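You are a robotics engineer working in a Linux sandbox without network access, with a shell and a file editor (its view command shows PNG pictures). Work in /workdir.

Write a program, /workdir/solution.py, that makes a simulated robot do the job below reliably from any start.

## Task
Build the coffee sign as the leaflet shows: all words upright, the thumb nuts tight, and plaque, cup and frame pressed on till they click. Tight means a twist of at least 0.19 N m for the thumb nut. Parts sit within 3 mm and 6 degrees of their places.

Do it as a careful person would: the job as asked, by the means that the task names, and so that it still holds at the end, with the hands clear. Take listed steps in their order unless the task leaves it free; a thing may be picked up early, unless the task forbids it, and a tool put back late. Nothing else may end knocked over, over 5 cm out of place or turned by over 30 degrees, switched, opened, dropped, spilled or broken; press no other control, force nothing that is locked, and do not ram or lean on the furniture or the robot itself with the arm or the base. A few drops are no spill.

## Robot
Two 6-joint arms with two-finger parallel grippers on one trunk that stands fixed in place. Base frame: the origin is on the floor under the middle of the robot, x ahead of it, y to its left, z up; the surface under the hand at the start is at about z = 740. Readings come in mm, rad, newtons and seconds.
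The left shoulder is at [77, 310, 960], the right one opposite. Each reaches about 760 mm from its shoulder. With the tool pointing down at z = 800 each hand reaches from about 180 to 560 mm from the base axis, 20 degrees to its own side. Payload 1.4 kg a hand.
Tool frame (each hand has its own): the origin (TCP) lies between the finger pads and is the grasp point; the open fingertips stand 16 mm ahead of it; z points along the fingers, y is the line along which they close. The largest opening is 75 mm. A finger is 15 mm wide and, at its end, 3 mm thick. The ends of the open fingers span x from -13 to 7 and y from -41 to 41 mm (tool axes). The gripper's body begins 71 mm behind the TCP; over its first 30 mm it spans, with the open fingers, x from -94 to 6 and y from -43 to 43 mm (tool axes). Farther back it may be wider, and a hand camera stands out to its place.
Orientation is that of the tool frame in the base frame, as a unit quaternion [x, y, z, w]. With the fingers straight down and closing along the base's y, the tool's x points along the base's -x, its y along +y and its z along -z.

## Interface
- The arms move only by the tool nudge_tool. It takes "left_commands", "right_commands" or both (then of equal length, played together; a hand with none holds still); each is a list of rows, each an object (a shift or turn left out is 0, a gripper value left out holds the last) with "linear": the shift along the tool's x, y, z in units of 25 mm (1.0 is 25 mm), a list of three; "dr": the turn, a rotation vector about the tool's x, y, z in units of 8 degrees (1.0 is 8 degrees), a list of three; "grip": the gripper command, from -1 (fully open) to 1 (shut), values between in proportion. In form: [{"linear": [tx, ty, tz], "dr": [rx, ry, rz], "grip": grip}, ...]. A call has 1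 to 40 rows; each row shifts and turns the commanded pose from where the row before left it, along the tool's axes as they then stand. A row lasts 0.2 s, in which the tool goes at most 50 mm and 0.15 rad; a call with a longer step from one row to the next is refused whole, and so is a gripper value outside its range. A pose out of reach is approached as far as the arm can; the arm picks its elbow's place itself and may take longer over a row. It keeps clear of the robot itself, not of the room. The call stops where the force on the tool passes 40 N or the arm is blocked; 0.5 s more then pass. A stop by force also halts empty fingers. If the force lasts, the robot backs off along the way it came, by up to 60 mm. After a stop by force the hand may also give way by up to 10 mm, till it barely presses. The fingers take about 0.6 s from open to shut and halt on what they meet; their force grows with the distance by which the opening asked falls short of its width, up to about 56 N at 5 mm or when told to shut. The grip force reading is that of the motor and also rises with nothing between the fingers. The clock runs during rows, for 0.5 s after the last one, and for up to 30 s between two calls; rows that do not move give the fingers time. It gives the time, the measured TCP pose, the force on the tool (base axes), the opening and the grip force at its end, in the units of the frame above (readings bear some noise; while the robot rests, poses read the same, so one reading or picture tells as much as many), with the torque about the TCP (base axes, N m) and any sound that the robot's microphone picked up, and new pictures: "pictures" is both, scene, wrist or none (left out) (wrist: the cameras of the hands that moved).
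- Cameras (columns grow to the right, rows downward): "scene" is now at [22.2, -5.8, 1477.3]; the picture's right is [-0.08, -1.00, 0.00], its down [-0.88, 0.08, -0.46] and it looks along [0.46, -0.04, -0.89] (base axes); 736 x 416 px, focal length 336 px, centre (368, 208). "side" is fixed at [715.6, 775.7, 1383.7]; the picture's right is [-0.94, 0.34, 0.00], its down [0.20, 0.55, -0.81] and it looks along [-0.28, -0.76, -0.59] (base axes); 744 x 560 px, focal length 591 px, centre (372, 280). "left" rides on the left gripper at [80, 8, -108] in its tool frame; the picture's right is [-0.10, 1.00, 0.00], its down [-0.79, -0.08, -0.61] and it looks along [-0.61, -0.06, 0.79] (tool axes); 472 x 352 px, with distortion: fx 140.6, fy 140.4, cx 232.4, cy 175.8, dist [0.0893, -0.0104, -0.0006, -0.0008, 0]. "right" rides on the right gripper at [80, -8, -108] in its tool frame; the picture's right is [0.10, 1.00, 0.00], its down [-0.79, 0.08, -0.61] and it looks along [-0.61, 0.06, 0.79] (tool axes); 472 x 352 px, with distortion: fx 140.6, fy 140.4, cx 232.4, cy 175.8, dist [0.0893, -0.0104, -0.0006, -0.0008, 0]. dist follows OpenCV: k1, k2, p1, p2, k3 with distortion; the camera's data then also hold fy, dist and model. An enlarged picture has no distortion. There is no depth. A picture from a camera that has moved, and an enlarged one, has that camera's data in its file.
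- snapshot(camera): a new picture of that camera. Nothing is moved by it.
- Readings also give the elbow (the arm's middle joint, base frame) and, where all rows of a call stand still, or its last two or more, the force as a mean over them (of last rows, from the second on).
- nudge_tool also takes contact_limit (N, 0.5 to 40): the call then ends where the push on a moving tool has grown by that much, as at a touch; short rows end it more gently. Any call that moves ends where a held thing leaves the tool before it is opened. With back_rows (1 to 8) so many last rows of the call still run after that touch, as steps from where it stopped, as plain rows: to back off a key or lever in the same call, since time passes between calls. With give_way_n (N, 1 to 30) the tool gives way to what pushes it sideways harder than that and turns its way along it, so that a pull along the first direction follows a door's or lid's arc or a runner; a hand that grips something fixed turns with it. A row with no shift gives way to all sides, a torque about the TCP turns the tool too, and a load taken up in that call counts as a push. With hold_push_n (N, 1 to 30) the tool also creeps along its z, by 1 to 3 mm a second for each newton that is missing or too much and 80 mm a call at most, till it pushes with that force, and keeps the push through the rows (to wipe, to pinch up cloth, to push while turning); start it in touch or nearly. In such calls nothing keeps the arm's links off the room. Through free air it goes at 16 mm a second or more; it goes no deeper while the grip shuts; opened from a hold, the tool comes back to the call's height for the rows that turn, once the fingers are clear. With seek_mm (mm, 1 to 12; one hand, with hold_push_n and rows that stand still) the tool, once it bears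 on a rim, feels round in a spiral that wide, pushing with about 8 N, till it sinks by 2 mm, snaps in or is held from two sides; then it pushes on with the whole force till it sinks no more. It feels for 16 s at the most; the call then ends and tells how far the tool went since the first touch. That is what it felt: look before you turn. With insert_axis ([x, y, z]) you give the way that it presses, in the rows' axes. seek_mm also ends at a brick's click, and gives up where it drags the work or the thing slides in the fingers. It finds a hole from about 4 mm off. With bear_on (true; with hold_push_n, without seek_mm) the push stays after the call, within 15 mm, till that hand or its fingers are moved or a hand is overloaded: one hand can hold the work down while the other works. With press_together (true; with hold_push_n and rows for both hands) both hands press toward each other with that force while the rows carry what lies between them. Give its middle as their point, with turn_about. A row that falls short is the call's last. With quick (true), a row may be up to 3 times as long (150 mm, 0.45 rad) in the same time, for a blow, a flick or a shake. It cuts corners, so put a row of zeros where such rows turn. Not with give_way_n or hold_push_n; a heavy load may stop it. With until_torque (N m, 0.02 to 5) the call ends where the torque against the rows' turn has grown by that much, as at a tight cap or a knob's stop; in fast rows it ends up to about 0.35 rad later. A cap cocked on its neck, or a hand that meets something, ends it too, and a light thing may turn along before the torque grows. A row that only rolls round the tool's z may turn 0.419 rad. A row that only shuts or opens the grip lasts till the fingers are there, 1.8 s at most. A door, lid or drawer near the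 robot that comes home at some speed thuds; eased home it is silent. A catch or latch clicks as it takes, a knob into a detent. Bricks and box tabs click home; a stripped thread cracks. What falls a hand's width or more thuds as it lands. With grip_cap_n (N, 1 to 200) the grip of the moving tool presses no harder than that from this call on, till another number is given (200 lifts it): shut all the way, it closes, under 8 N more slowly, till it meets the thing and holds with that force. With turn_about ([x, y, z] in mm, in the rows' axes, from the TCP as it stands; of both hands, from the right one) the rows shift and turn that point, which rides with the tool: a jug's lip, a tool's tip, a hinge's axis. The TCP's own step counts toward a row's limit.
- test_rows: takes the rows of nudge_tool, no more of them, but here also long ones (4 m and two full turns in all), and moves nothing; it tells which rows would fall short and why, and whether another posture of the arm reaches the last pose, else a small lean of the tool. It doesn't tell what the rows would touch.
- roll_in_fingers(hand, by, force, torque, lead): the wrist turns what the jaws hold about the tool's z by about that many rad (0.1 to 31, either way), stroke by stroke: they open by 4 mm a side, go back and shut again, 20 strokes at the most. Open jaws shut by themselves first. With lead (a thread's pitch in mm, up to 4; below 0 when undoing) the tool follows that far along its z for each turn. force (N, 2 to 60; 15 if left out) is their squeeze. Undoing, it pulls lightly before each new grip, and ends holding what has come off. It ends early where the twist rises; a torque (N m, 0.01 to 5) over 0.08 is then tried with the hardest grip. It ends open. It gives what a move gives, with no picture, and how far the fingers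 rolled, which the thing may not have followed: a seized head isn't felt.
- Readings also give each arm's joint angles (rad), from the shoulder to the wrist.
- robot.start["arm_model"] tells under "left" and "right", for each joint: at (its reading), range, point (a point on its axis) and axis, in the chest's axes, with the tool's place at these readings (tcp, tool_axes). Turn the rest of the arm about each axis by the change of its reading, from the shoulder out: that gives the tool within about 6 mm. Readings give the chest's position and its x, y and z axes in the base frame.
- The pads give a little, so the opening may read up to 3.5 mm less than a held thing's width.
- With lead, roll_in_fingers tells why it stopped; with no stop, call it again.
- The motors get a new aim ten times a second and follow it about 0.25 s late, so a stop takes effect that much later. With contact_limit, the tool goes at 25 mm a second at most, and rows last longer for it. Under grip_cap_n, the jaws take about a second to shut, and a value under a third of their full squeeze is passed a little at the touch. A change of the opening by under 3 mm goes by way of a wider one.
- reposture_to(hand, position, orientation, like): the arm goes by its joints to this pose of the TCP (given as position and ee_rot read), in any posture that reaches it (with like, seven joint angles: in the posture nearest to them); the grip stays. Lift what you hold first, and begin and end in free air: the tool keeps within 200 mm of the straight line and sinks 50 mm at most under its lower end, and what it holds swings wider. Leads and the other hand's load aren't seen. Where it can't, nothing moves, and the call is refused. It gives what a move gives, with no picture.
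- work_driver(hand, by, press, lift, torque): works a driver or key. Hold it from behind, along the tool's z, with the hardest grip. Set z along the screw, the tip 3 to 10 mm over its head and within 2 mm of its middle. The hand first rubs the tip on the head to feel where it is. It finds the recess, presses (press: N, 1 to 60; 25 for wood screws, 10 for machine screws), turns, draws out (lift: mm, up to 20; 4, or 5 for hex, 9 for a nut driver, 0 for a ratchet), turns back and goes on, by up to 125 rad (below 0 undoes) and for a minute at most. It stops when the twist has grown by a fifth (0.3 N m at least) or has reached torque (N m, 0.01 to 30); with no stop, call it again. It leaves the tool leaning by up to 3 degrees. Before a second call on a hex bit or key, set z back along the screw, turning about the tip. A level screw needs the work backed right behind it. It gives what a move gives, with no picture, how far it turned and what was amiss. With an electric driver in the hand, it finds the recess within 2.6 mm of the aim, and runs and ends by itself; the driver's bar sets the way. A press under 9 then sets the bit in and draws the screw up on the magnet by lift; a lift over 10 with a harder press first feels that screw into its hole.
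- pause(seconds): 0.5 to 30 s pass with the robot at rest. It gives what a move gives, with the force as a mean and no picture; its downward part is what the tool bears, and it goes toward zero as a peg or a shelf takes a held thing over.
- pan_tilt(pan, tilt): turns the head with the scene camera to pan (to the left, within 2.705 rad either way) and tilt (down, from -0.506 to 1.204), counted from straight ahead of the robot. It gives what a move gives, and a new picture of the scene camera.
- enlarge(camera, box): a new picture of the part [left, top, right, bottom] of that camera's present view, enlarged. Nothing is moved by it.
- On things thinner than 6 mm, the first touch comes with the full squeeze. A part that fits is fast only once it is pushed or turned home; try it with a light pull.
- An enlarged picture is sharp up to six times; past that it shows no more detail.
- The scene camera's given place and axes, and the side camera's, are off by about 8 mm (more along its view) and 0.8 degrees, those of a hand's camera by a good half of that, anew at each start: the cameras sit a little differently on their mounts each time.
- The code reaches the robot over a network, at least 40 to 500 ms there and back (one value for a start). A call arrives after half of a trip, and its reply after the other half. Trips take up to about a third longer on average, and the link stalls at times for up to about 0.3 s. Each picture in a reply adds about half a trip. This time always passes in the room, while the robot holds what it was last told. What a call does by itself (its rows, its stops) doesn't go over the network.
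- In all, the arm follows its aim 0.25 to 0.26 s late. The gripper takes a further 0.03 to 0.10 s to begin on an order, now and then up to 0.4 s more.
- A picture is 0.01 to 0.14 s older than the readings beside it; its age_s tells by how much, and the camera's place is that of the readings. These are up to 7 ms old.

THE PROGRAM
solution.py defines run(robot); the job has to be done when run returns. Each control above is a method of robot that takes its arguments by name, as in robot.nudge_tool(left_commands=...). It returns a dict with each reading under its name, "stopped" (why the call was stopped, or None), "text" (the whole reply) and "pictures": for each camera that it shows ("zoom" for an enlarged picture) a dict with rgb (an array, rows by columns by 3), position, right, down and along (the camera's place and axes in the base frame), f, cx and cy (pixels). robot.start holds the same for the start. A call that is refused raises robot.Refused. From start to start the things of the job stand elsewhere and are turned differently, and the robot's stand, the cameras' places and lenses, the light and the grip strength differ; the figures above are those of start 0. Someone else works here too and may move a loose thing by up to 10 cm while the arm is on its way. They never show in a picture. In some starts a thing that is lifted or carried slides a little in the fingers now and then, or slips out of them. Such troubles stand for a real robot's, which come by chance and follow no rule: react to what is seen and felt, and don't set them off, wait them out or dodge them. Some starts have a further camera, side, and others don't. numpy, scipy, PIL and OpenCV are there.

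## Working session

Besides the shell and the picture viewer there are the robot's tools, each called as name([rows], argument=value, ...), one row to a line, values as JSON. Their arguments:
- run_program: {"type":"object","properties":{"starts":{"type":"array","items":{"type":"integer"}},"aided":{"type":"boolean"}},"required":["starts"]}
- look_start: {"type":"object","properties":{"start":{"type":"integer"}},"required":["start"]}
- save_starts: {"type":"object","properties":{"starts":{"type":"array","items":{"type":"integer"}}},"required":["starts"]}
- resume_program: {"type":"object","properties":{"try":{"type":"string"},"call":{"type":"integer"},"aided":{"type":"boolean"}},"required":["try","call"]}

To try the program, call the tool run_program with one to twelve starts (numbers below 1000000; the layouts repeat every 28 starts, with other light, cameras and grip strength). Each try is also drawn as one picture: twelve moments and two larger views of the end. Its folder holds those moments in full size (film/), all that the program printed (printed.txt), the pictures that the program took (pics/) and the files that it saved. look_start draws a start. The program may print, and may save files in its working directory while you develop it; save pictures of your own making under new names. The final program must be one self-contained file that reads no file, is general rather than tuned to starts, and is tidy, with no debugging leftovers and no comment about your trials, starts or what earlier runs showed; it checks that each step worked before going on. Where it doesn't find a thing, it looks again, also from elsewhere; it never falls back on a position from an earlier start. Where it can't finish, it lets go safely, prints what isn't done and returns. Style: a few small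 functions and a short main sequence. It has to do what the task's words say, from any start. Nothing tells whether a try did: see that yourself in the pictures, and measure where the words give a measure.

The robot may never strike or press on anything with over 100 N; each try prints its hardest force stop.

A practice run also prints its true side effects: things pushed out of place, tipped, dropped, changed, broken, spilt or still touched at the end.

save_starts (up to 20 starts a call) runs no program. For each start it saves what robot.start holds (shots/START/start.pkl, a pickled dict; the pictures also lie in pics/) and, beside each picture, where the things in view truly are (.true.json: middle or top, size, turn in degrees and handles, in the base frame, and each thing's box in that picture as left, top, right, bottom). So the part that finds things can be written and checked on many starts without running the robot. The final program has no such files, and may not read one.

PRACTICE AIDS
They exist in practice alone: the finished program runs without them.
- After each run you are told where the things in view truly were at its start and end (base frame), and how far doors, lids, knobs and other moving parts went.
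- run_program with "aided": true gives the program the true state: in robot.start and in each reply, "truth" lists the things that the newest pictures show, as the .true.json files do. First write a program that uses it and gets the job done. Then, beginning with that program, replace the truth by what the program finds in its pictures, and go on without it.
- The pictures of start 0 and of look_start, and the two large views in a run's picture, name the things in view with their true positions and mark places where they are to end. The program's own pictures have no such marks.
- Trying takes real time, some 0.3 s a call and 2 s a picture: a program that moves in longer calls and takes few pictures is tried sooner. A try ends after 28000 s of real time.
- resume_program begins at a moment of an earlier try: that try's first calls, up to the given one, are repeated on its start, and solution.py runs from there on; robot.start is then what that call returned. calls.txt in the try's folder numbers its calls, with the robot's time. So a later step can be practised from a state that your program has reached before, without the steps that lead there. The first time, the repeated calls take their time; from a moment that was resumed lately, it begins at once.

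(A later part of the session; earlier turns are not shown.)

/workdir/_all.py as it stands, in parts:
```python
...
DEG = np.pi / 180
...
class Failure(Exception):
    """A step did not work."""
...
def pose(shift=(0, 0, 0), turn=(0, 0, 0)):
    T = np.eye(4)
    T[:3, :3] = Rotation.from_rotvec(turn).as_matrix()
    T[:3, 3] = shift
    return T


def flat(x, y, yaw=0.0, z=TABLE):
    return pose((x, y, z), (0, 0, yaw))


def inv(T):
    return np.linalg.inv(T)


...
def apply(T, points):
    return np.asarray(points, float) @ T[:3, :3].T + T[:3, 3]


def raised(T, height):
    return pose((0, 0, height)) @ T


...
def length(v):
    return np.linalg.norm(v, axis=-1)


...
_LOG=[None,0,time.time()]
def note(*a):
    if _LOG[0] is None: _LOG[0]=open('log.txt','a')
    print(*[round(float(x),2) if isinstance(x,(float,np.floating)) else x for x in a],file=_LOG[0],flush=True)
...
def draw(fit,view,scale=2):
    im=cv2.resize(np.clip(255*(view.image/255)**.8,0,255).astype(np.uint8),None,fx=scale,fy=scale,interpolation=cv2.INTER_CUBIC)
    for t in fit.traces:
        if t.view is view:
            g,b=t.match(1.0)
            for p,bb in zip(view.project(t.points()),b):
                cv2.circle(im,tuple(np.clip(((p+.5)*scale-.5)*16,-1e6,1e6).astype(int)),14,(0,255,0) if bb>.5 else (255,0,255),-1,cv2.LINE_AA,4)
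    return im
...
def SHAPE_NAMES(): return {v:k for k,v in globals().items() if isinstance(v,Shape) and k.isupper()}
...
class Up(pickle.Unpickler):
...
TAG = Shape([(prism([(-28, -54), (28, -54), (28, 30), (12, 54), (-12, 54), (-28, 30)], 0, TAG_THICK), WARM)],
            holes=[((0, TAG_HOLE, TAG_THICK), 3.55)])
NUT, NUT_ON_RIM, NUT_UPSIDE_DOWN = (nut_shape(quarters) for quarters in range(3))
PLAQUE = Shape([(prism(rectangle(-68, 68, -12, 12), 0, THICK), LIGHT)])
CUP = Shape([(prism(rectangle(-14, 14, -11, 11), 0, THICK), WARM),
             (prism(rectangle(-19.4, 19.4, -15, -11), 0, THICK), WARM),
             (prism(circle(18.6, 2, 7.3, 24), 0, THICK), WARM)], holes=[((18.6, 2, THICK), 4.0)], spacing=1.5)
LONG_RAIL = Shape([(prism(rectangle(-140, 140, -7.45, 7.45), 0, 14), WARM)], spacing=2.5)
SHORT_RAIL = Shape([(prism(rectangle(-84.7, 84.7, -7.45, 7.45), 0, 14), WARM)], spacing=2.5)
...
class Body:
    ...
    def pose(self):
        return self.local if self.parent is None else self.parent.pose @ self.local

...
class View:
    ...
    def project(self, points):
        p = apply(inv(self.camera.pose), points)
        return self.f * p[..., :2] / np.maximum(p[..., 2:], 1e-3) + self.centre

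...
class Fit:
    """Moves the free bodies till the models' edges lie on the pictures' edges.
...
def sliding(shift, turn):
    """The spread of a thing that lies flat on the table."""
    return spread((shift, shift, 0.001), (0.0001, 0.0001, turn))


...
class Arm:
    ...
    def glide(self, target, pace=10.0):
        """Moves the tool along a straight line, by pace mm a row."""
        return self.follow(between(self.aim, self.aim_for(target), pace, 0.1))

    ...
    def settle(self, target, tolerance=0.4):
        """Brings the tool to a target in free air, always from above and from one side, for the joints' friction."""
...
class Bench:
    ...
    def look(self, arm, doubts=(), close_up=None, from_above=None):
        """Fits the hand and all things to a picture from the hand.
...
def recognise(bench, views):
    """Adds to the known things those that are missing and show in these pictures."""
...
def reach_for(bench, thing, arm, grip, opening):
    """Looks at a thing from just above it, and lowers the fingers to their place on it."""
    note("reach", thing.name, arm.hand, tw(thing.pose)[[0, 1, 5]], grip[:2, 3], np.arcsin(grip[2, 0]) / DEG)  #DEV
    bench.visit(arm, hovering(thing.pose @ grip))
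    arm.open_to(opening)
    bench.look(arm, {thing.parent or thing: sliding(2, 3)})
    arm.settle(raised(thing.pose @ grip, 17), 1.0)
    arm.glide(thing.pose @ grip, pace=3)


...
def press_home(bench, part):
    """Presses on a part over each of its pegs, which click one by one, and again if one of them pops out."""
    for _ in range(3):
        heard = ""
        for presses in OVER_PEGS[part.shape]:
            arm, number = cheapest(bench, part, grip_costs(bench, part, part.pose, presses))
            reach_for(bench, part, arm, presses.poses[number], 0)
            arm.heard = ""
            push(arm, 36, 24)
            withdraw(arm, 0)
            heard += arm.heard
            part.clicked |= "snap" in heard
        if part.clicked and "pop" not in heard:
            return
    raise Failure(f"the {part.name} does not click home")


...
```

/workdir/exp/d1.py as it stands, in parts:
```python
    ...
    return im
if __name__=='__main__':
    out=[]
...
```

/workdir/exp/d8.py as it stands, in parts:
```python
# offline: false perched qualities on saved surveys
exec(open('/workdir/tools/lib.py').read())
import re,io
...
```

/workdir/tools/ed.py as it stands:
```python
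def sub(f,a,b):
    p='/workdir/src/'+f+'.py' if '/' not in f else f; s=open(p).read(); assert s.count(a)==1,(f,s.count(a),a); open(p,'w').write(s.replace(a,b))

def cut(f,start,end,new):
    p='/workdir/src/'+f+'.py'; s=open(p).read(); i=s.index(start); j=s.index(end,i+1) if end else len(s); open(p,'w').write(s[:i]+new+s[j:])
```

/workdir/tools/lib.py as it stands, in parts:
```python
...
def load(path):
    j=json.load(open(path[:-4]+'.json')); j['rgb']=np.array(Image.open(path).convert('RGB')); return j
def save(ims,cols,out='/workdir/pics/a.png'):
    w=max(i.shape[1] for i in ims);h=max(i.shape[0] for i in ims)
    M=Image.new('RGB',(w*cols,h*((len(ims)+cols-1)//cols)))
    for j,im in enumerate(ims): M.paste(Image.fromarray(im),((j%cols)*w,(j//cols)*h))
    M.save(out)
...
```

```bash
cd /workdir && python3 - <<'E'
exec(open('tools/ed.py').read())
sub('p_act','''    """Looks at a thing from just above it, and lowers the fingers to their place on it."""''','''    """Lines the fingers up just above a thing till a look confirms it, and lowers them to their place on it."""''')
sub('p_act','''    bench.look(arm, {thing.parent or thing: sliding(2, 3)})
    arm.settle(raised(thing.pose @ grip, 17), 1.0)
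    arm.glide(thing.pose @ grip, pace=3)
''','''    for _ in range(3):
        bench.look(arm, {thing.parent or thing: sliding(2, 3)})
        note("  off", (arm.tool.pose - raised(thing.pose @ grip, 17))[:3, 3])  #DEV
        if length((arm.tool.pose - raised(thing.pose @ grip, 17))[:3, 3] * (1, 1, 0.4)) < 2.5:
            break
        arm.settle(raised(thing.pose @ grip, 17), 1.0)
    arm.glide(thing.pose @ grip, pace=3)
    note("  down", (arm.tool.pose - thing.pose @ grip)[:3, 3], arm.force)  #DEV
    if (arm.tool.pose - thing.pose @ grip)[2, 3] > 6:
        raise Failure(f"the fingers do not get down at the {thing.name}")
''')
E
cat > exp/d9.py <<'E'
# offline: recognise on saved drops
exec(open('/workdir/tools/lib.py').read())
import io
KEY={TAG:'letter',NUT:'thumb',CUP:'cup',PLAQUE:'word',LONG_RAIL:'long',SHORT_RAIL:'short'}
def drops(which):
    for f in sorted(glob.glob('/workdir/runs/0[3-9]*/drops/*.pkl')):
        b,views,p,T=Up(open(f,'rb')).load()
        if any(w in p.name or w in f for w in which): yield f,b,views,p,T
def true_of(b,p,T):
    others=[q.pose[:2,3] for q in b.parts if q is not p and q.upright is p.upright]+[np.zeros(2)]
    t=sorted([t for t in T if t['name'].startswith(KEY[p.upright])],key=lambda t:-min(length(o-t['centre'][:2]) for o in others))[0]
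    tb=[t for t in T if 'board' in t['name']][0]
    return t,inv(flat(*tb['centre'][:2],tb['yaw']*DEG))
if __name__=='__main__':
  out=[]
  for f,b,views,p,T in drops(sys.argv[2:]):
    t,B=true_of(b,p,T)
    if t['centre'][2]<749: continue
    _LOG[0]=io.StringIO(); t0=time.time(); recognise(b,views); L=_LOG[0].getvalue(); open(f'/tmp/d9_{len(out)}{sys.argv[1]}.txt','w').write(L)
    c=apply(b.board.pose@B,t['centre']); name=SHAPE_NAMES()[p.upright]
    qs=sorted([float(l.split()[2]) for l in L.splitlines() if l.startswith('  perched '+name) and 'True' in l])[::-1][:3]
    print(len(out),f[18:-4],p.name,'z',t['centre'][2],'tilt',t.get('tilt',0),'|',(SHAPE_NAMES()[p.shape],(apply(p.pose,(0,0,p.shape.corners[:,2].max()/2))-c).round(),round(np.arccos(min(1,p.pose[2,2]))/DEG)) if p in b.things else None,qs,'missing',[q.name for q in b.parts if q not in b.things and q is not p],round(time.time()-t0),flush=True)
    v=max(views,key=lambda v:np.minimum(v.project(c),v.size-v.project(c)).min()); im=draw(Fit([v],b.things,{},reach=3),v); u=(2*v.project(c)).astype(int); r=190 if p.upright in(TAG,PLAQUE) else 100
    im=np.pad(im,((r,r),(r,r),(0,0)))[u[1]:u[1]+2*r,u[0]:u[0]+2*r]; im=cv2.resize(im,(300,300),interpolation=cv2.INTER_AREA); cv2.putText(im,str(len(out)),(3,20),0,.7,(255,255,0),2); out.append(im)
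  save(out,5,f'/tmp/{sys.argv[1]}.png')
E
(OMP_NUM_THREADS=1 timeout 550 python3 exp/d9.py a tag > /tmp/a.txt 2>&1 &  OMP_NUM_THREADS=1 timeout 550 python3 exp/d9.py b nut plaque cup >/tmp/b.txt 2>&1; wait); cat /tmp/a.txt /tmp/b.txt
```

```text
0 start0/drops/111 CO tag z 753.0 tilt 8 | ('TAG', array([ 3.,  0., -8.]), 0) [0.31, 0.25, 0.22] missing [] 28
1 start0/drops/436 FF tag z 773.0 tilt 22 | ('TAG', array([ 1.,  0., -1.]), 22) [0.78, 0.43, 0.37] missing [] 20
2 start1/drops/149 FF tag z 767.0 tilt 12 | None [0.45, 0.32, 0.31] missing [] 39
3 start1/drops/74 CO tag z 775.0 tilt 15 | ('TAG', array([ 0., -1.,  1.]), 15) [0.96, 0.32, 0.29] missing [] 42
4 start10/drops/254 FF tag z 772.0 tilt 13 | ('TAG', array([-1., -0.,  2.]), 14) [0.78, 0.77, 0.77] missing [] 16
5 start10/drops/320 EE tag z 770.0 tilt 0 | None [] missing [] 20
6 start12/drops/185 FF tag z 778.0 tilt 15 | ('TAG', array([ 0., -0., -0.]), 13) [0.72, 0.59, 0.58] missing [] 27
7 start12/drops/275 EE tag z 764.0 tilt 20 | None [] missing [] 22
8 start12/drops/94 CO tag z 765.0 tilt 6 | ('TAG', array([ 1., -0.,  1.]), 6) [0.98, 0.48, 0.41] missing [] 33
9 start2/drops/116 CO tag z 765.0 tilt 11 | ('TAG', array([-1.,  0.,  0.]), 11) [0.97, 0.46, 0.33] missing [] 15
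10 start2/drops/176 FF tag z 766.0 tilt 14 | ('TAG', array([ 0.,  1., -0.]), 13) [0.79, 0.79, 0.42] missing [] 10
11 start5/drops/306 FF tag z 771.0 tilt 12 | ('TAG', array([-0.,  0., -1.]), 13) [0.95, 0.65, 0.47] missing ['plaque'] 24
12 start7/drops/97 CO tag z 759.0 tilt 31 | ('TAG', array([ 0., -0.,  1.]), 31) [0.96, 0.28, 0.15] missing [] 17
13 start8/drops/116 FF tag z 769.0 tilt 8 | ('TAG', array([ 1., -0., -1.]), 8) [0.79, 0.48, 0.37] missing [] 25
14 start8/drops/175 EE tag z 770.0 tilt 22 | None [] missing [] 17
15 start8/drops/55 CO tag z 764.0 tilt 9 | ('TAG', array([ 0.,  0., -0.]), 9) [0.92, 0.52, 0.32] missing [] 20
0 start10/drops/480 FF nut z 772.0 tilt 0 | ('NUT', array([  56., -337.,  -25.]), 0) [0.88, 0.7, 0.67] missing [] 35
1 start10/drops/624 cup z 767.0 tilt 90 | None [] missing [] 16
2 start10/drops/776 plaque z 766.0 tilt 90 | None [] missing ['cup'] 15
3 start2/drops/640 EE nut z 761.0 tilt 0 | None [] missing [] 16
4 start2/drops/723 cup z 754.0 tilt 145 | ('CUP', array([ 1., -2., -7.]), 0) [] missing [] 10
5 start2/drops/784 plaque z 769.0 tilt 16 | None [] missing [] 15
6 start5/drops/672 FF nut z 778.0 tilt 145 | ('NUT', array([-212.,  240.,  -31.]), 0) [0.57, 0.56, 0.56] missing [] 34
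7 start7/drops/458 EE nut z 772.0 tilt 0 | None [] missing [] 16
8 start7/drops/561 cup z 754.0 tilt 47 | ('CUP', array([ 1.,  3., -7.]), 0) [] missing [] 25
9 start8/drops/281 CO nut z 774.0 tilt 29 | ('NUT', array([-135.,  200.,  -27.]), 0) [0.69, 0.68, 0.64] missing [] 29
10 start8/drops/361 FF nut z 772.0 tilt 0 | ('NUT', array([ 1., -0., -1.]), 1) [0.95, 0.69, 0.68] missing [] 33
11 start8/drops/503 cup z 765.0 tilt 22 | None [] missing ['EE nut'] 14
```

View /tmp/a.png

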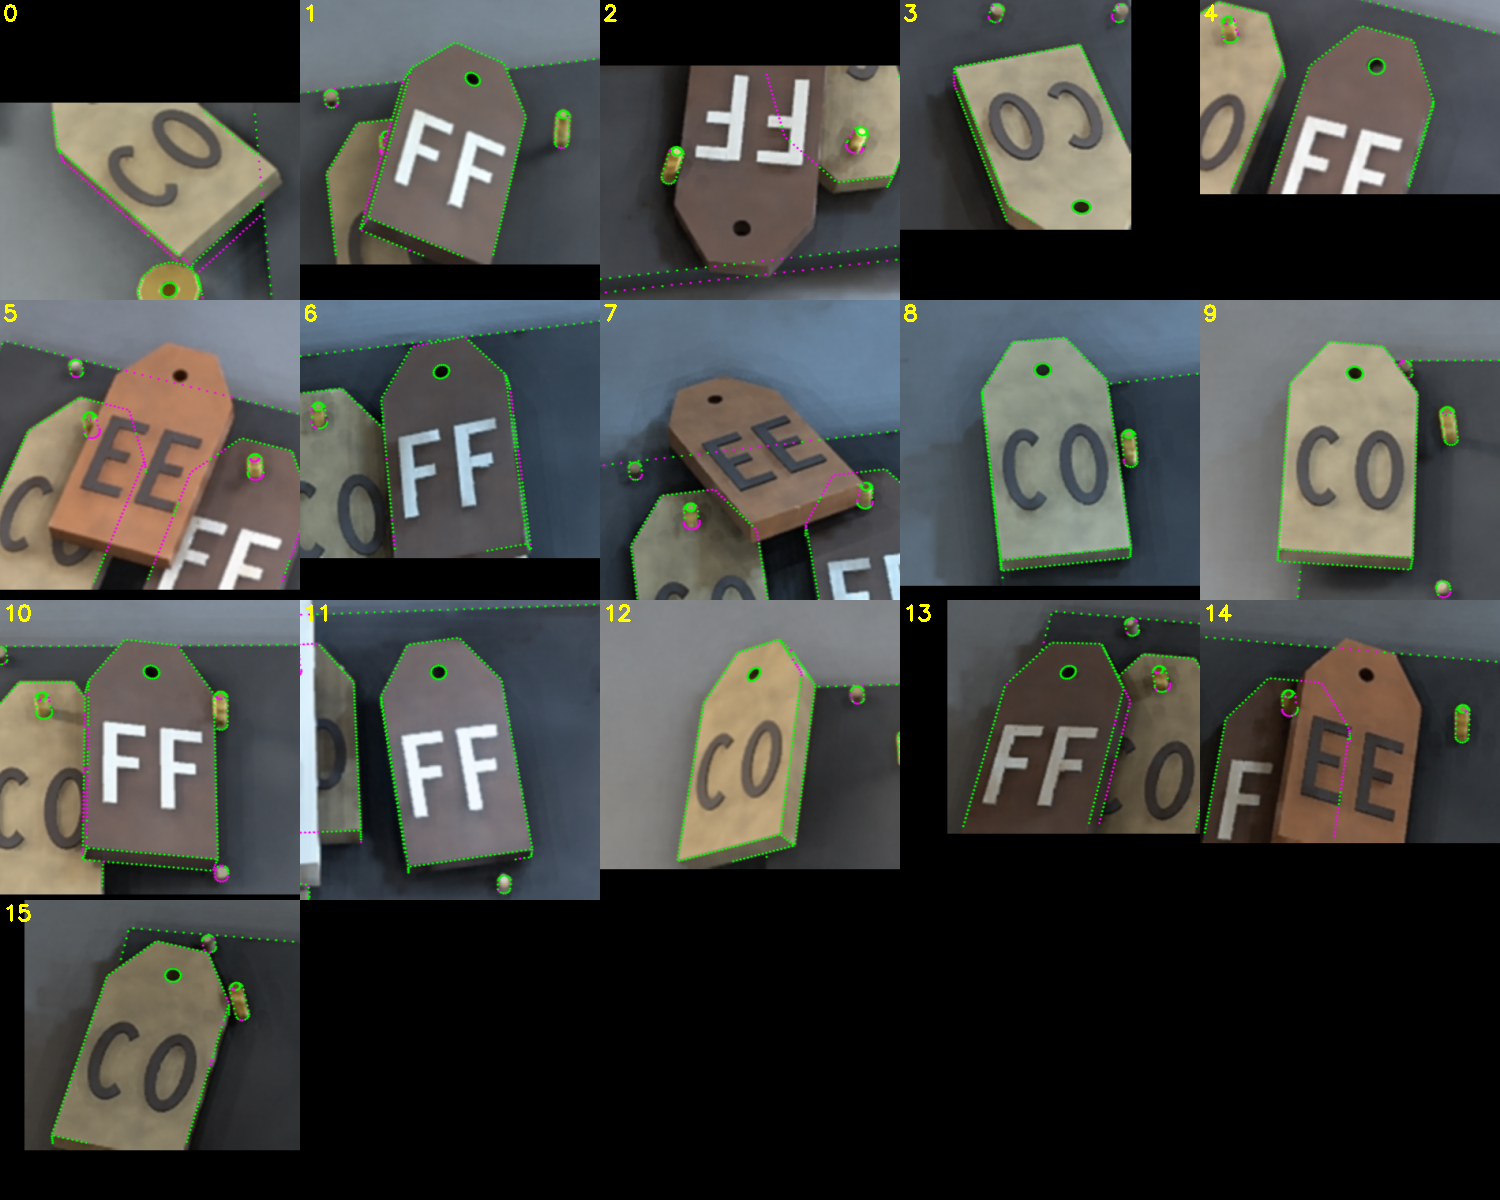

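View /tmp/b.png

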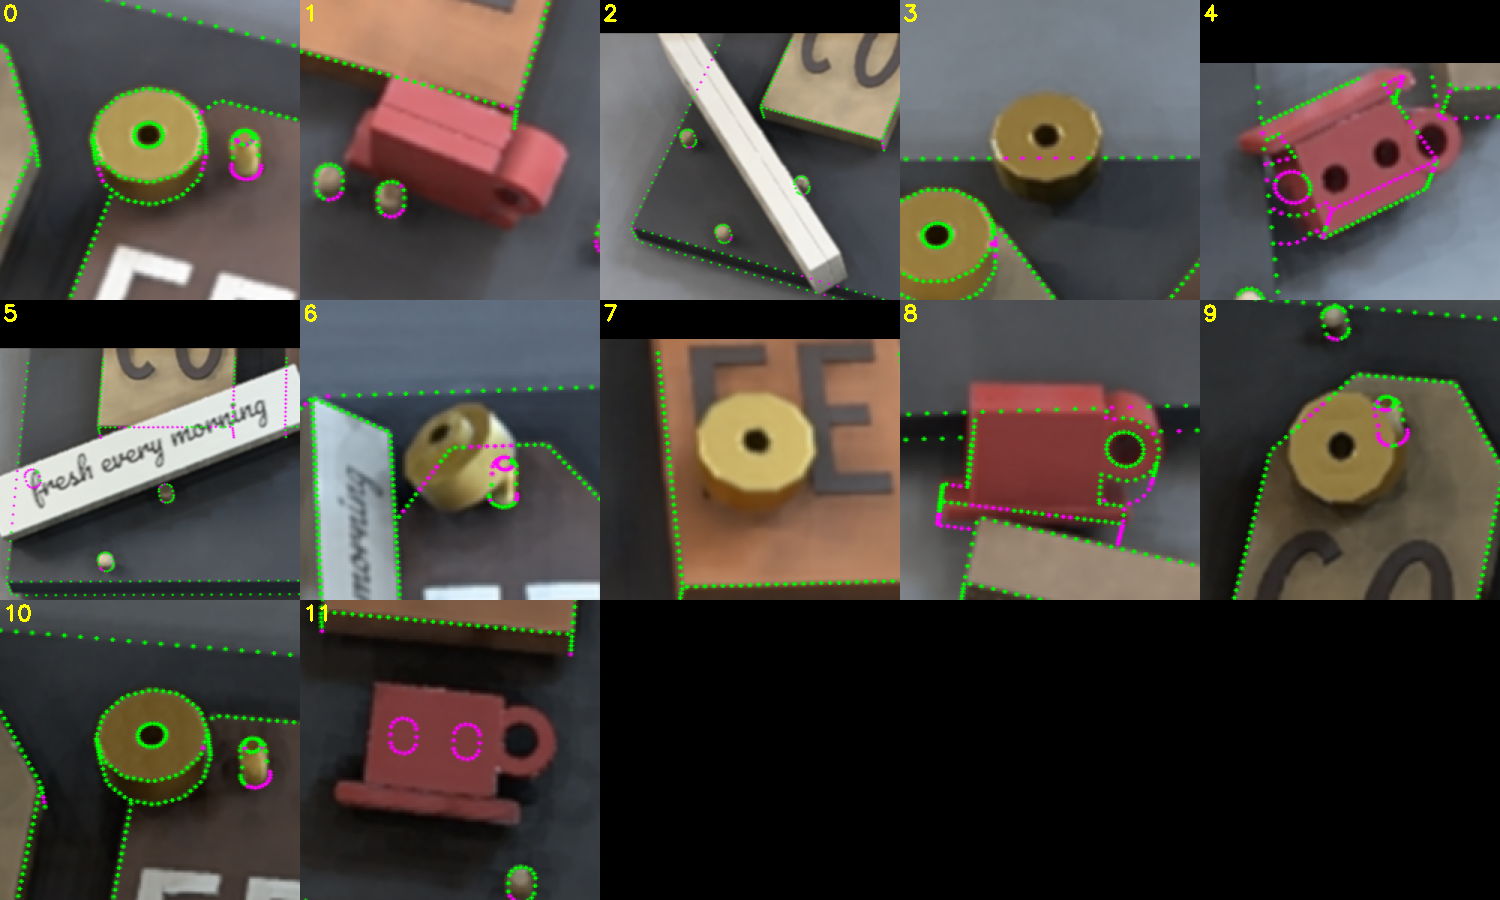

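```bash
cd /workdir && cp -r src bak/src_035 && wc -l src/*.py && cat src/z_main.py src/l_survey.py
```

```text
   81 src/a_geom.py
   81 src/b_shape.py
   57 src/c_kit.py
  230 src/d_fit.py
  104 src/f_kin.py
  150 src/g_arm.py
   63 src/h_map.py
  158 src/i_find.py
  125 src/k_bench.py
   61 src/l_survey.py
   99 src/m_plan.py
  199 src/p_act.py
  189 src/r_build.py
   19 src/z_main.py
 1616 total
def build(bench):
    survey(bench)
    if all(attempt(bench, Bench.calibrate, arm) for arm in reversed(bench.arms)):
        attempt(bench, draw_board_in)
        for part in bench.parts:
            if not attempt(bench, install, part):
                break


def run(robot):
    robot = watched(robot)  #DEV
    bench = Bench(robot)
    for step in (build, regroup):
        try:
            step(bench)
        except (Failure, robot.Refused) as mishap:
            print(f"Mishap: {mishap}.")
    left = [part.name for part in bench.parts if not part.done]
    print(f"Not done: {', '.join(left)}." if left else "The sign is built.")
# ---------------------------------------------------------------- surveying

def viewpoints(bench):
    """Sets of pictures of the table: from the head, from the head turned aside, and from each hand."""
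    for pan in (0, 0.3, -0.3):
        bench.head.parent.local = camera_pose(bench.robot.pan_tilt(pan=pan, tilt=1.03)["pictures"]["scene"])
        yield [bench.head.enlarge([(u, v), (u + 0.6, v + 0.34)]) for u in (-0.8, -0.27, 0.26) for v in (-0.3, 0)]
    for arm in bench.arms if bench.board in bench.things else ():
        bench.visit(arm, flat(260, 260 * arm.side, 0, TABLE + 220) @ FINGERS_DOWN)
        bench.look(arm)
        yield [arm.camera.enlarge([(u, v), (u + 1.1, v + 0.8)]) for u in (-1.05, -0.05) for v in (-0.85, -0.15)]


def recognise(bench, views):
    """Adds to the known things those that are missing and show in these pictures."""
    overview, board = Overview(views), bench.board
    area = np.zeros(MAP_SIZE, np.uint8)
    stamp(area, rectangle(160, 840, -660, 660), 1)
    area = (area > 0) & (bench.fixtures < TABLE + 20)
    for shape in (BOARD, TAG, LONG_RAIL, PLAQUE, SHORT_RAIL, CUP, NUT):
        missing = [thing for thing in (board, *bench.parts)
                   if thing.shape is shape and thing.parent is None and thing not in bench.things]
        riders = [part for part in bench.parts if part.parent in missing]
        found = overview.find(missing, area, bench.things, riders) if missing else []
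        if found and shape is TAG:
            missing = read_tags(views, missing, found)
        for thing, body in zip(missing, found):
            thing.local, thing.shape = body.pose, body.shape
            bench.things += [thing, *riders]
        if board not in bench.things:
            return
        if shape in (BOARD, NUT) and views[0].camera is bench.head:
            doubts = {thing: sliding(3, 2) if bench.tabletop.any() else sliding(40, 4)
                      for thing in (board, *bench.loose())}
            fit = Fit(views, bench.things, {bench.head: spread(8, 0.8), **doubts}, reach=14 if shape is BOARD else 5)
            note("  head", tw(bench.head.local), shot(fit, views, "") if shape is NUT else "", " ".join(f"{t.name}:{fit.support(t):.2f}" for t in bench.things if t.parent or t is board))  #DEV
            overview = Overview(views)
        if found and shape is PLAQUE:
            read_plaque(views, *missing)


def survey(bench):
    """Draws the arms aside and finds the board and all loose parts anew."""
    for arm in bench.arms:
        bench.park(arm)
    held = [arm.held for arm in bench.arms if arm.held]
    for part in bench.loose():
        part.shape = part.upright
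    bench.things = []
    for views in viewpoints(bench):
        recognise(bench, views)
        if bench.things and not bench.tabletop.any():
            hull = np.zeros(MAP_SIZE, np.uint8)
            stamp(hull, np.vstack([apply(thing.pose, thing.shape.corners) for thing in bench.things]), 1)
            bench.tabletop = grown(hull, 10) > 0
            bench.fixtures = np.maximum(bench.fixtures, Overview(views, 0).clutter(bench.things))
        if len(bench.things + held) > len(bench.parts):
            break
    bench.things += held
```

```bash
cd /workdir && cat src/p_act.py src/r_build.py
```

```text
# ---------------------------------------------------------------- handling

ROLL = -78 * DEG    # as near to a quarter turn as the hand gets without touching the table


def reach_for(bench, thing, arm, grip, opening):
    """Lines the fingers up just above a thing till a look confirms it, and lowers them to their place on it."""
    note("reach", thing.name, arm.hand, tw(thing.pose)[[0, 1, 5]], grip[:2, 3], np.arcsin(grip[2, 0]) / DEG)  #DEV
    bench.visit(arm, hovering(thing.pose @ grip))
    arm.open_to(opening)
    for _ in range(3):
        bench.look(arm, {thing.parent or thing: sliding(2, 3)})
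        note("  off", (arm.tool.pose - raised(thing.pose @ grip, 17))[:3, 3])  #DEV
        if length((arm.tool.pose - raised(thing.pose @ grip, 17))[:3, 3] * (1, 1, 0.4)) < 2.5:
            break
        arm.settle(raised(thing.pose @ grip, 17), 1.0)
    arm.glide(thing.pose @ grip, pace=3)
    note("  down", (arm.tool.pose - thing.pose @ grip)[:3, 3], arm.force)  #DEV
    if (arm.tool.pose - thing.pose @ grip)[2, 3] > 6:
        raise Failure(f"the fingers do not get down at the {thing.name}")


def grasp(thing, arm, width):
    arm.open_to(0)
    note(" gripped", float(arm.opening), arm.force)  #DEV
    if not width - 4 < arm.opening < width + 1.5:
        raise Failure(f"the fingers missed the {thing.name}")


def pick_up(bench, part, costs):
    """Lifts a part by the cheapest of its grips. Returns the arm that holds it."""
    grips = GRIPS[part.shape]
    arm, arm.grip = cheapest(bench, part, costs)
    grip = grips.poses[arm.grip]
    reach_for(bench, part, arm, grip, grips.opening)
    arm.grasp = untwist(twist(inv(arm.tool.pose) @ part.pose @ grip) * (1, 0, 1, 0, 1, 0)) @ inv(grip)
    grasp(part, arm, grips.width)
    arm.held, part.parent, part.local = part, arm.tool, arm.grasp
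    arm.glide(hovering(arm.tool.pose))
    return arm


def withdraw(arm, opening):
    """Opens the fingers where they are and lifts them clear."""
    arm.held = None
    arm.open_to(opening)
    arm.trim(0.5)
    arm.glide(hovering(arm.tool.pose))


def look_at_load(bench, arm, over_board=True):
    """Looks how the held part sits between the pads, along which it may have slid."""
    part, axes = arm.held, adjoint(inv(arm.grasp) @ pose((0, 0, 10)))
    part.local = arm.grasp
    doubts = {part: axes @ spread((1.2, 0.4, 0.8), (0.4, 2.5, 0.4)) @ axes.T}
    if over_board:
        corners = apply(part.pose, part.shape.corners)
        bench.look(arm, doubts | {bench.board: sliding(1.5, 1)}, corners if part.shape in (NUT, CUP) else None, corners)
    else:
        bench.look(arm, doubts)
    note("  in hand", tw(part.local @ inv(arm.grasp)))  #DEV
    if length(offsets(part, arm.tool.pose @ arm.grasp)).max() > 2.5:
        arm.grasp = part.local


def offsets(part, target):
    """How far each corner of a part is from where it would be at a target pose."""
    return apply(part.pose, part.shape.corners) - apply(target, part.shape.corners)


def push(arm, depth, force):
    """Lowers the tool step by step, by a depth at most, till it bears with a force, and eases off."""
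    start, height, idle = arm.aim, arm.read[2, 3], arm.force[2]
    for above, below in itertools.pairwise(np.linspace(0, depth, int(depth / 3.5) + 2)):
        went = arm.follow([raised(start, -step) for step in np.linspace(above, below, 4)[1:]])
        if not went or (arm.force[2] - idle > force and arm.read[2, 3] > height - below + 1):
            break
    note("  pushed", below, idle, arm.force, (arm.read - start)[:3, 3])  #DEV
    if went and arm.force[2] - idle > 4:
        arm.follow([raised(start, arm.read[2, 3] - height)] * 2)


def slide(arm, way):
    """Eases the tool sideways, bearing down a little, till it has gone this way or sinks."""
    start, step = arm.read, np.r_[unit(way), -0.15]
    for count in range(1, 16):
        arm.follow([pose(step) @ arm.aim])
        gone = (arm.read - start)[:3, 3]
        note("   slid", gone, arm.force)  #DEV
        if gone[:2] @ unit(way) > length(way) or gone[2] < -1.5:
            break
    arm.follow([pose((*(-0.5 * count * step[:2]), 0)) @ arm.aim])


def lay_down(bench, arm, spot):
    part = arm.held
    note("put", part.name, tw(spot)[[0, 1, 5]])  #DEV
    bench.visit(arm, hovering(spot @ inv(part.local)))
    with contextlib.suppress(Failure):
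        look_at_load(bench, arm, over_board=False)
    arm.settle(raised(spot @ inv(arm.grasp), 7), 1.0)
    push(arm, 9, 8)
    part.parent, part.local = None, spot
    withdraw(arm, GRIPS[part.shape].opening)


def carry(bench, part, costs, spot):
    """Takes a part to another place on the table."""
    arm = pick_up(bench, part, costs)
    lay_down(bench, arm, spot)
    bench.look(arm, {part: sliding(2, 3)})


def clear_way(bench, thing, goal):
    """Carries off the loose parts that lie where a thing is going to be slid."""
    lane, board = np.zeros(MAP_SIZE, np.uint8), goal if thing is bench.board else bench.board.pose
    stamp(lane, np.vstack([apply(thing.pose, thing.shape.corners), apply(goal, 1.1 * thing.shape.corners)]), 1)
    for part in bench.loose():
        if part is not thing and lane[cells(apply(part.pose, part.shape.points))].any():
            there = 3 * reach_costs(bench, GRIPS[part.shape], board @ part.seats).min(0)
            carry(bench, part, *stopover(bench, part, grip_costs(bench, part, part.pose), there, lane)[1:])


def rake(bench, part):
    """Slides a part that no hand can grasp to where one can."""
    arm, grip, goal = best_rake(bench, part)
    clear_way(bench, part, goal)
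    reach_for(bench, part, arm, grip, 0)
    note("rake", tw(arm.tool.pose)[:3], np.arcsin(grip[2, 1]) / DEG, (goal @ grip)[:3, 3])  #DEV
    arm.glide(goal @ grip, pace=4)
    note("  ended", tw(arm.tool.pose)[:3], arm.force)  #DEV
    withdraw(arm, 0)
    survey(bench)


def roll_over(bench, nut):
    """Rolls a tumbled nut back by a quarter turn, about the line between the pads; makes room for that first."""
    tipped = pose(turn=(ROLL, 0, 0))
    tipped = raised(tipped, -apply(tipped, nut.shape.corners)[:, 2].min())
    there = BLOCKED * np.array([abs(tool[0, 1]) < 0.99 or apply(tool, hand_points(NUT_WIDTH))[:, 2].min() < 1
                                for tool in tipped @ GRIPS[nut.shape].poses])
    here = grip_costs(bench, nut, nut.pose)
    note("roll", SHAPE_NAMES()[nut.shape], here.min(), (here + there).min())  #DEV
    if (here + there).min() > 10:
        return carry(bench, nut, *stopover(bench, nut, here, there)[1:])
    _, costs, spot = stopover(bench, nut, here + there, there, tipped=tipped)
    lay_down(bench, pick_up(bench, nut, costs), spot)
    survey(bench)


def fetch(bench, part):
    """Gets a part into a hand, held so that it can go on one of its seats. Returns the arm and that seat."""
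    twins = bench.loose(part.shape) if part.shape is not TAG else []
    heres, theres = [grip_costs(bench, t, t.pose) for t in twins], [seat_costs(bench, t).min(0) for t in twins]
    reassign(twins, [[min((here + there).min(), 30) for here in heres] for there in theres])
    for _ in range(9):
        if part not in bench.things:
            raise Failure(f"the {part.name} was not found")
        here, there = grip_costs(bench, part, part.pose), seat_costs(bench, part)
        direct = here + there.min(0)
        note("fetch", part.name, here.min(), there.min(), direct.min())  #DEV
        if here.min() >= BLOCKED:
            rake(bench, part)
            continue
        if part.shape is not part.upright:
            roll_over(bench, part)
            continue
        if direct.min() > here.min() + there.min() + 5:
            total, first_leg, spot = stopover(bench, part, here, there.min(0))
            note(" stopover", total)  #DEV
            if total + 5 < direct.min():
                carry(bench, part, first_leg, spot)
                continue
        arm = pick_up(bench, part, direct)
        return arm, Body(part.seats[there[:, bench.arms.index(arm), arm.grip].argmin()], parent=bench.board)
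    raise Failure(f"the {part.name} cannot be held as its seat needs")


def draw_board_in(bench):
    """Pulls a far board by one of its pins to where the hands can work on it upright."""
    board = bench.board
    excess = apply(board.pose, (0, 12, 0))[0] - WORK_DISTANCE
    if excess < 35:
        return
    goal = pose((-excess, 0, 0)) @ board.pose
    clear_way(bench, board, goal)
    handle = min(HANDLES, key=lambda grips: (board.pose @ grips.poses[0])[0, 3])
    arm, number = cheapest(bench, board, grip_costs(bench, board, board.pose, handle) + reach_costs(bench, handle, goal))
    reach_for(bench, board, arm, handle.poses[number], handle.opening)
    grasp(board, arm, handle.width)
    end = goal @ handle.poses[number]
    arm.glide(end, pace=4)
    arm.glide(pose((*np.clip((end - arm.tool.pose)[:2, 3], -30, 30), 0)) @ end, pace=4)     # the soft arm lags
    note(" drawn", tw(arm.tool.pose)[:3] - end[:3, 3], arm.force, float(arm.opening))  #DEV
    arm.glide(arm.tool.pose)
    withdraw(arm, 20)
    survey(bench)


# ---------------------------------------------------------------- building

TIGHT = 0.4     # N m as read, well over the twist asked for even with the joints' friction in the reading


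def line_up(bench, arm, seat, height):
    """Brings the held part exactly over its seat."""
    part = arm.held
    look_at_load(bench, arm)
    for _ in range(5):
        arm.settle(raised(seat.pose, height) @ inv(part.local))
        look_at_load(bench, arm)
        miss = offsets(part, raised(seat.pose, height))
        note(" miss", tw(inv(raised(seat.pose, height)) @ part.pose))  #DEV
        if length(miss[:, :2].mean(0)) < 0.55 and length(miss[:, :2]).max() < 1.0 and abs(miss[:, 2]).max() < 2.2:
            break


def way_in(part, seat):
    """Which way, and how far, a part that rests on its pins has to slide; a short rail slips off a long one downhill."""
    miss = offsets(part, seat)
    way = -np.average(miss[:, :2], axis=0, weights=np.exp(miss[:, 2] / 2))
    if part.shape is SHORT_RAIL and np.ptp(miss[:, 2]) > 4:
        way = way / 2 + unit(part.pose[:2, 2])
    return way + 0.4 * unit(way)


def lower(bench, arm, seat, depth, force, allowed):
    """Pushes the held part down to an allowed height over its seat, sliding it where it sticks; tells if it got there."""
    part = arm.held
    for retry in range(3):
        if retry:
            slide(arm, way_in(part, seat.pose))
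        push(arm, depth, force)
        look_at_load(bench, arm)
        note(" depth", tw(inv(seat.pose) @ part.pose), offsets(part, seat.pose)[:, 2].max())  #DEV
        if offsets(part, seat.pose)[:, 2].max() < allowed or "snap" in arm.heard:
            return True
    return False


def insert(bench, arm, seat):
    """Lines the held part up and lowers it over its pins; tells whether it went on, and else lifts it off."""
    part = arm.held
    entry = {TAG: STUD_TOP, NUT: STUD_TOP, SHORT_RAIL: BOARD_TOP + THICK}.get(part.shape, PEG_TOP) - seat.local[2, 3]
    line_up(bench, arm, seat, entry + 3)
    stages = {TAG: [(9, 7, entry - 3), (entry + 6, 7, 3.5)], NUT: [(18, 5, 3)]}.get(part.shape, [(entry + 24, 14, 5)])
    if all(lower(bench, arm, seat, *stage) for stage in stages):
        return True
    arm.glide(raised(arm.tool.pose, entry + 8 - offsets(part, seat.pose)[:, 2].min()), pace=3)
    return False


def place(bench, part):
    """Sets a loose part on its pins and lets go of it."""
    arm, seat = fetch(bench, part)
    bench.visit(arm, hovering(seat.pose @ inv(part.local)))
    arm.heard = ""
    if not any(insert(bench, arm, seat) for _ in range(4)):
        raise Failure(f"the {part.name} does not go on its pins")
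    if offsets(part, seat.pose)[:, 2].max() < -4 and part.shape is NUT:
        raise Failure(f"the {part.name} does not catch the thread")
    part.parent, part.local = bench.board, seat.local
    withdraw(arm, GRIPS[part.shape].opening)
    part.clicked = "snap" in arm.heard
    if bench.look(arm, {bench.board: sliding(2, 2)}).support(part) < SEEN and not part.clicked:
        part.parent = None
        raise Failure(f"the {part.name} did not stay on its seat")


def press_home(bench, part):
    """Presses on a part over each of its pegs, which click one by one, and again if one of them pops out."""
    for _ in range(3):
        heard = ""
        for presses in OVER_PEGS[part.shape]:
            arm, number = cheapest(bench, part, grip_costs(bench, part, part.pose, presses))
            reach_for(bench, part, arm, presses.poses[number], 0)
            arm.heard = ""
            push(arm, 36, 24)
            withdraw(arm, 0)
            heard += arm.heard
            part.clicked |= "snap" in heard
        if part.clicked and "pop" not in heard:
            return
    raise Failure(f"the {part.name} does not click home")


def turn_nut(arm, axis, grip, sweep):
    """Turns a gripped nut clockwise. Returns the angle reached and whether it is tight.

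    Once the nut resists, the hand turns slowly and bears down, so that the board doesn't turn along.
    """
    angle, torques = 0, []
    while angle < sweep - DEG:
        if 0 < len(torques) < 5 or sum(torques[-2:]) > 0.25:
            angle += 3 * DEG
            arm.follow([arm.aim_for(axis @ flat(0, 0, -angle, -min(0.6 * len(torques), 8)) @ grip)])
            torques.append(arm.torque[2])
            if sum(torques[-2:]) > 2 * TIGHT or sum(torques[-5:]) > 4.1 * TIGHT:
                note("  tight", angle / DEG, np.array(torques))  #DEV
                return angle, True
        elif arm.follow(arc(arm, axis, grip, angle, sweep, 0.1), until_torque=0.15):
            angle = sweep
        else:
            angle, torques = sweep / 2 - yaw_of(flat(0, 0, sweep / 2) @ inv(axis) @ arm.tool.pose @ inv(grip)), [0]
    note("  turned", arm.torque, arm.force, np.array(torques))  #DEV
    return angle, False


def arc(arm, axis, grip, start, end, step):
    angles = np.linspace(start, end, int(abs(end - start) / step) + 2)[1:]
    return [arm.aim_for(axis @ flat(0, 0, -angle, 0) @ grip) for angle in angles]


def tighten(bench, nut):
    """Screws a nut down its stud, stroke by stroke, till it is tight."""
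    arm, grip, sweep = best_stroke(bench, nut)
    note("tighten", nut.name, arm.hand, sweep / DEG, np.arcsin(grip[2, 0]) / DEG)  #DEV
    stud, yaw, width = nut.seats[0, :2, 3], yaw_of(nut.pose), GRIPS[NUT].width
    bench.visit(arm, raised(nut.pose @ grip, 25))
    arm.open_to(width + 17)
    for _ in range(int(70 / sweep)):
        before = nut.local
        try:
            bench.look(arm, {nut: spread((0.2, 0.2, 1.5), (0.5, 0.5, 3)), bench.board: sliding(3, 3)})
            before = flat(*stud, yaw_of(before), np.clip(nut.local[2, 3], BOARD_TOP + TAG_THICK + 0.5, STUD_TOP))
        finally:
            nut.local = before
        note(" nut", nut.local[2, 3], tw(bench.board.pose)[[0, 1, 5]])  #DEV
        axis, height = flat(*nut.pose[:2, 3], yaw, nut.pose[2, 3]), nut.local[2, 3]
        arm.settle(axis @ grip, 0.8)
        grasp(nut, arm, width)
        angle, tight = turn_nut(arm, raised(axis, -2 if height > THREAD_TOP - 1.5 else 0), grip, sweep)
        if tight and height < (BOARD_TOP + TAG_THICK + THREAD_TOP) / 2:
            return withdraw(arm, width + 17)
        arm.open_to(width + 17)
        arm.trim(1)
        arm.follow(arc(arm, raised(axis, 1), grip, angle, 0, 0.14))
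        if tight:
            break
    raise Failure(f"the {nut.name} does not run down its stud")


def install(bench, part):
    if part.parent is None:
        place(bench, part)
    if part.shape is not TAG:
        (tighten if part.shape is NUT else press_home)(bench, part)
    part.done = True


def regroup(bench):
    """After a mishap: lifts the hands clear, finds everything again and lays down what a hand still holds."""
    for arm in bench.arms:
        if arm.held and abs(arm.opening - GRIPS[arm.held.shape].width) < 5:
            arm.trim(1)
            arm.glide(hovering(arm.tool.pose), pace=5)
        elif not arm.parked:
            if arm.held:
                arm.held.parent = None
            withdraw(arm, arm.opening + SPARE_OPENING)
    survey(bench)
    for arm in bench.arms:
        if arm.held:
            there = seat_costs(bench, arm.held).min(0)
            here = np.full(there.shape, BLOCKED)
            here[bench.arms.index(arm), arm.grip] = 0
            lay_down(bench, arm, stopover(bench, arm.held, here, there)[2])
            survey(bench)


def attempt(bench, step, *arguments, tries=5):
    """Does a step, regrouping after each mishap; tells whether it came off."""
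    for retry in range(tries):
        try:
            if retry:
                regroup(bench)
            if bench.board not in bench.things:
                raise Failure("the board was not found")
            step(bench, *arguments)
            mark(bench)  #DEV
            return True
        except (Failure, bench.robot.Refused) as mishap:
            note("MISHAP", mishap)  #DEV
            mark(bench)  #DEV
            print(f"Mishap: {mishap}.")
    return False
```

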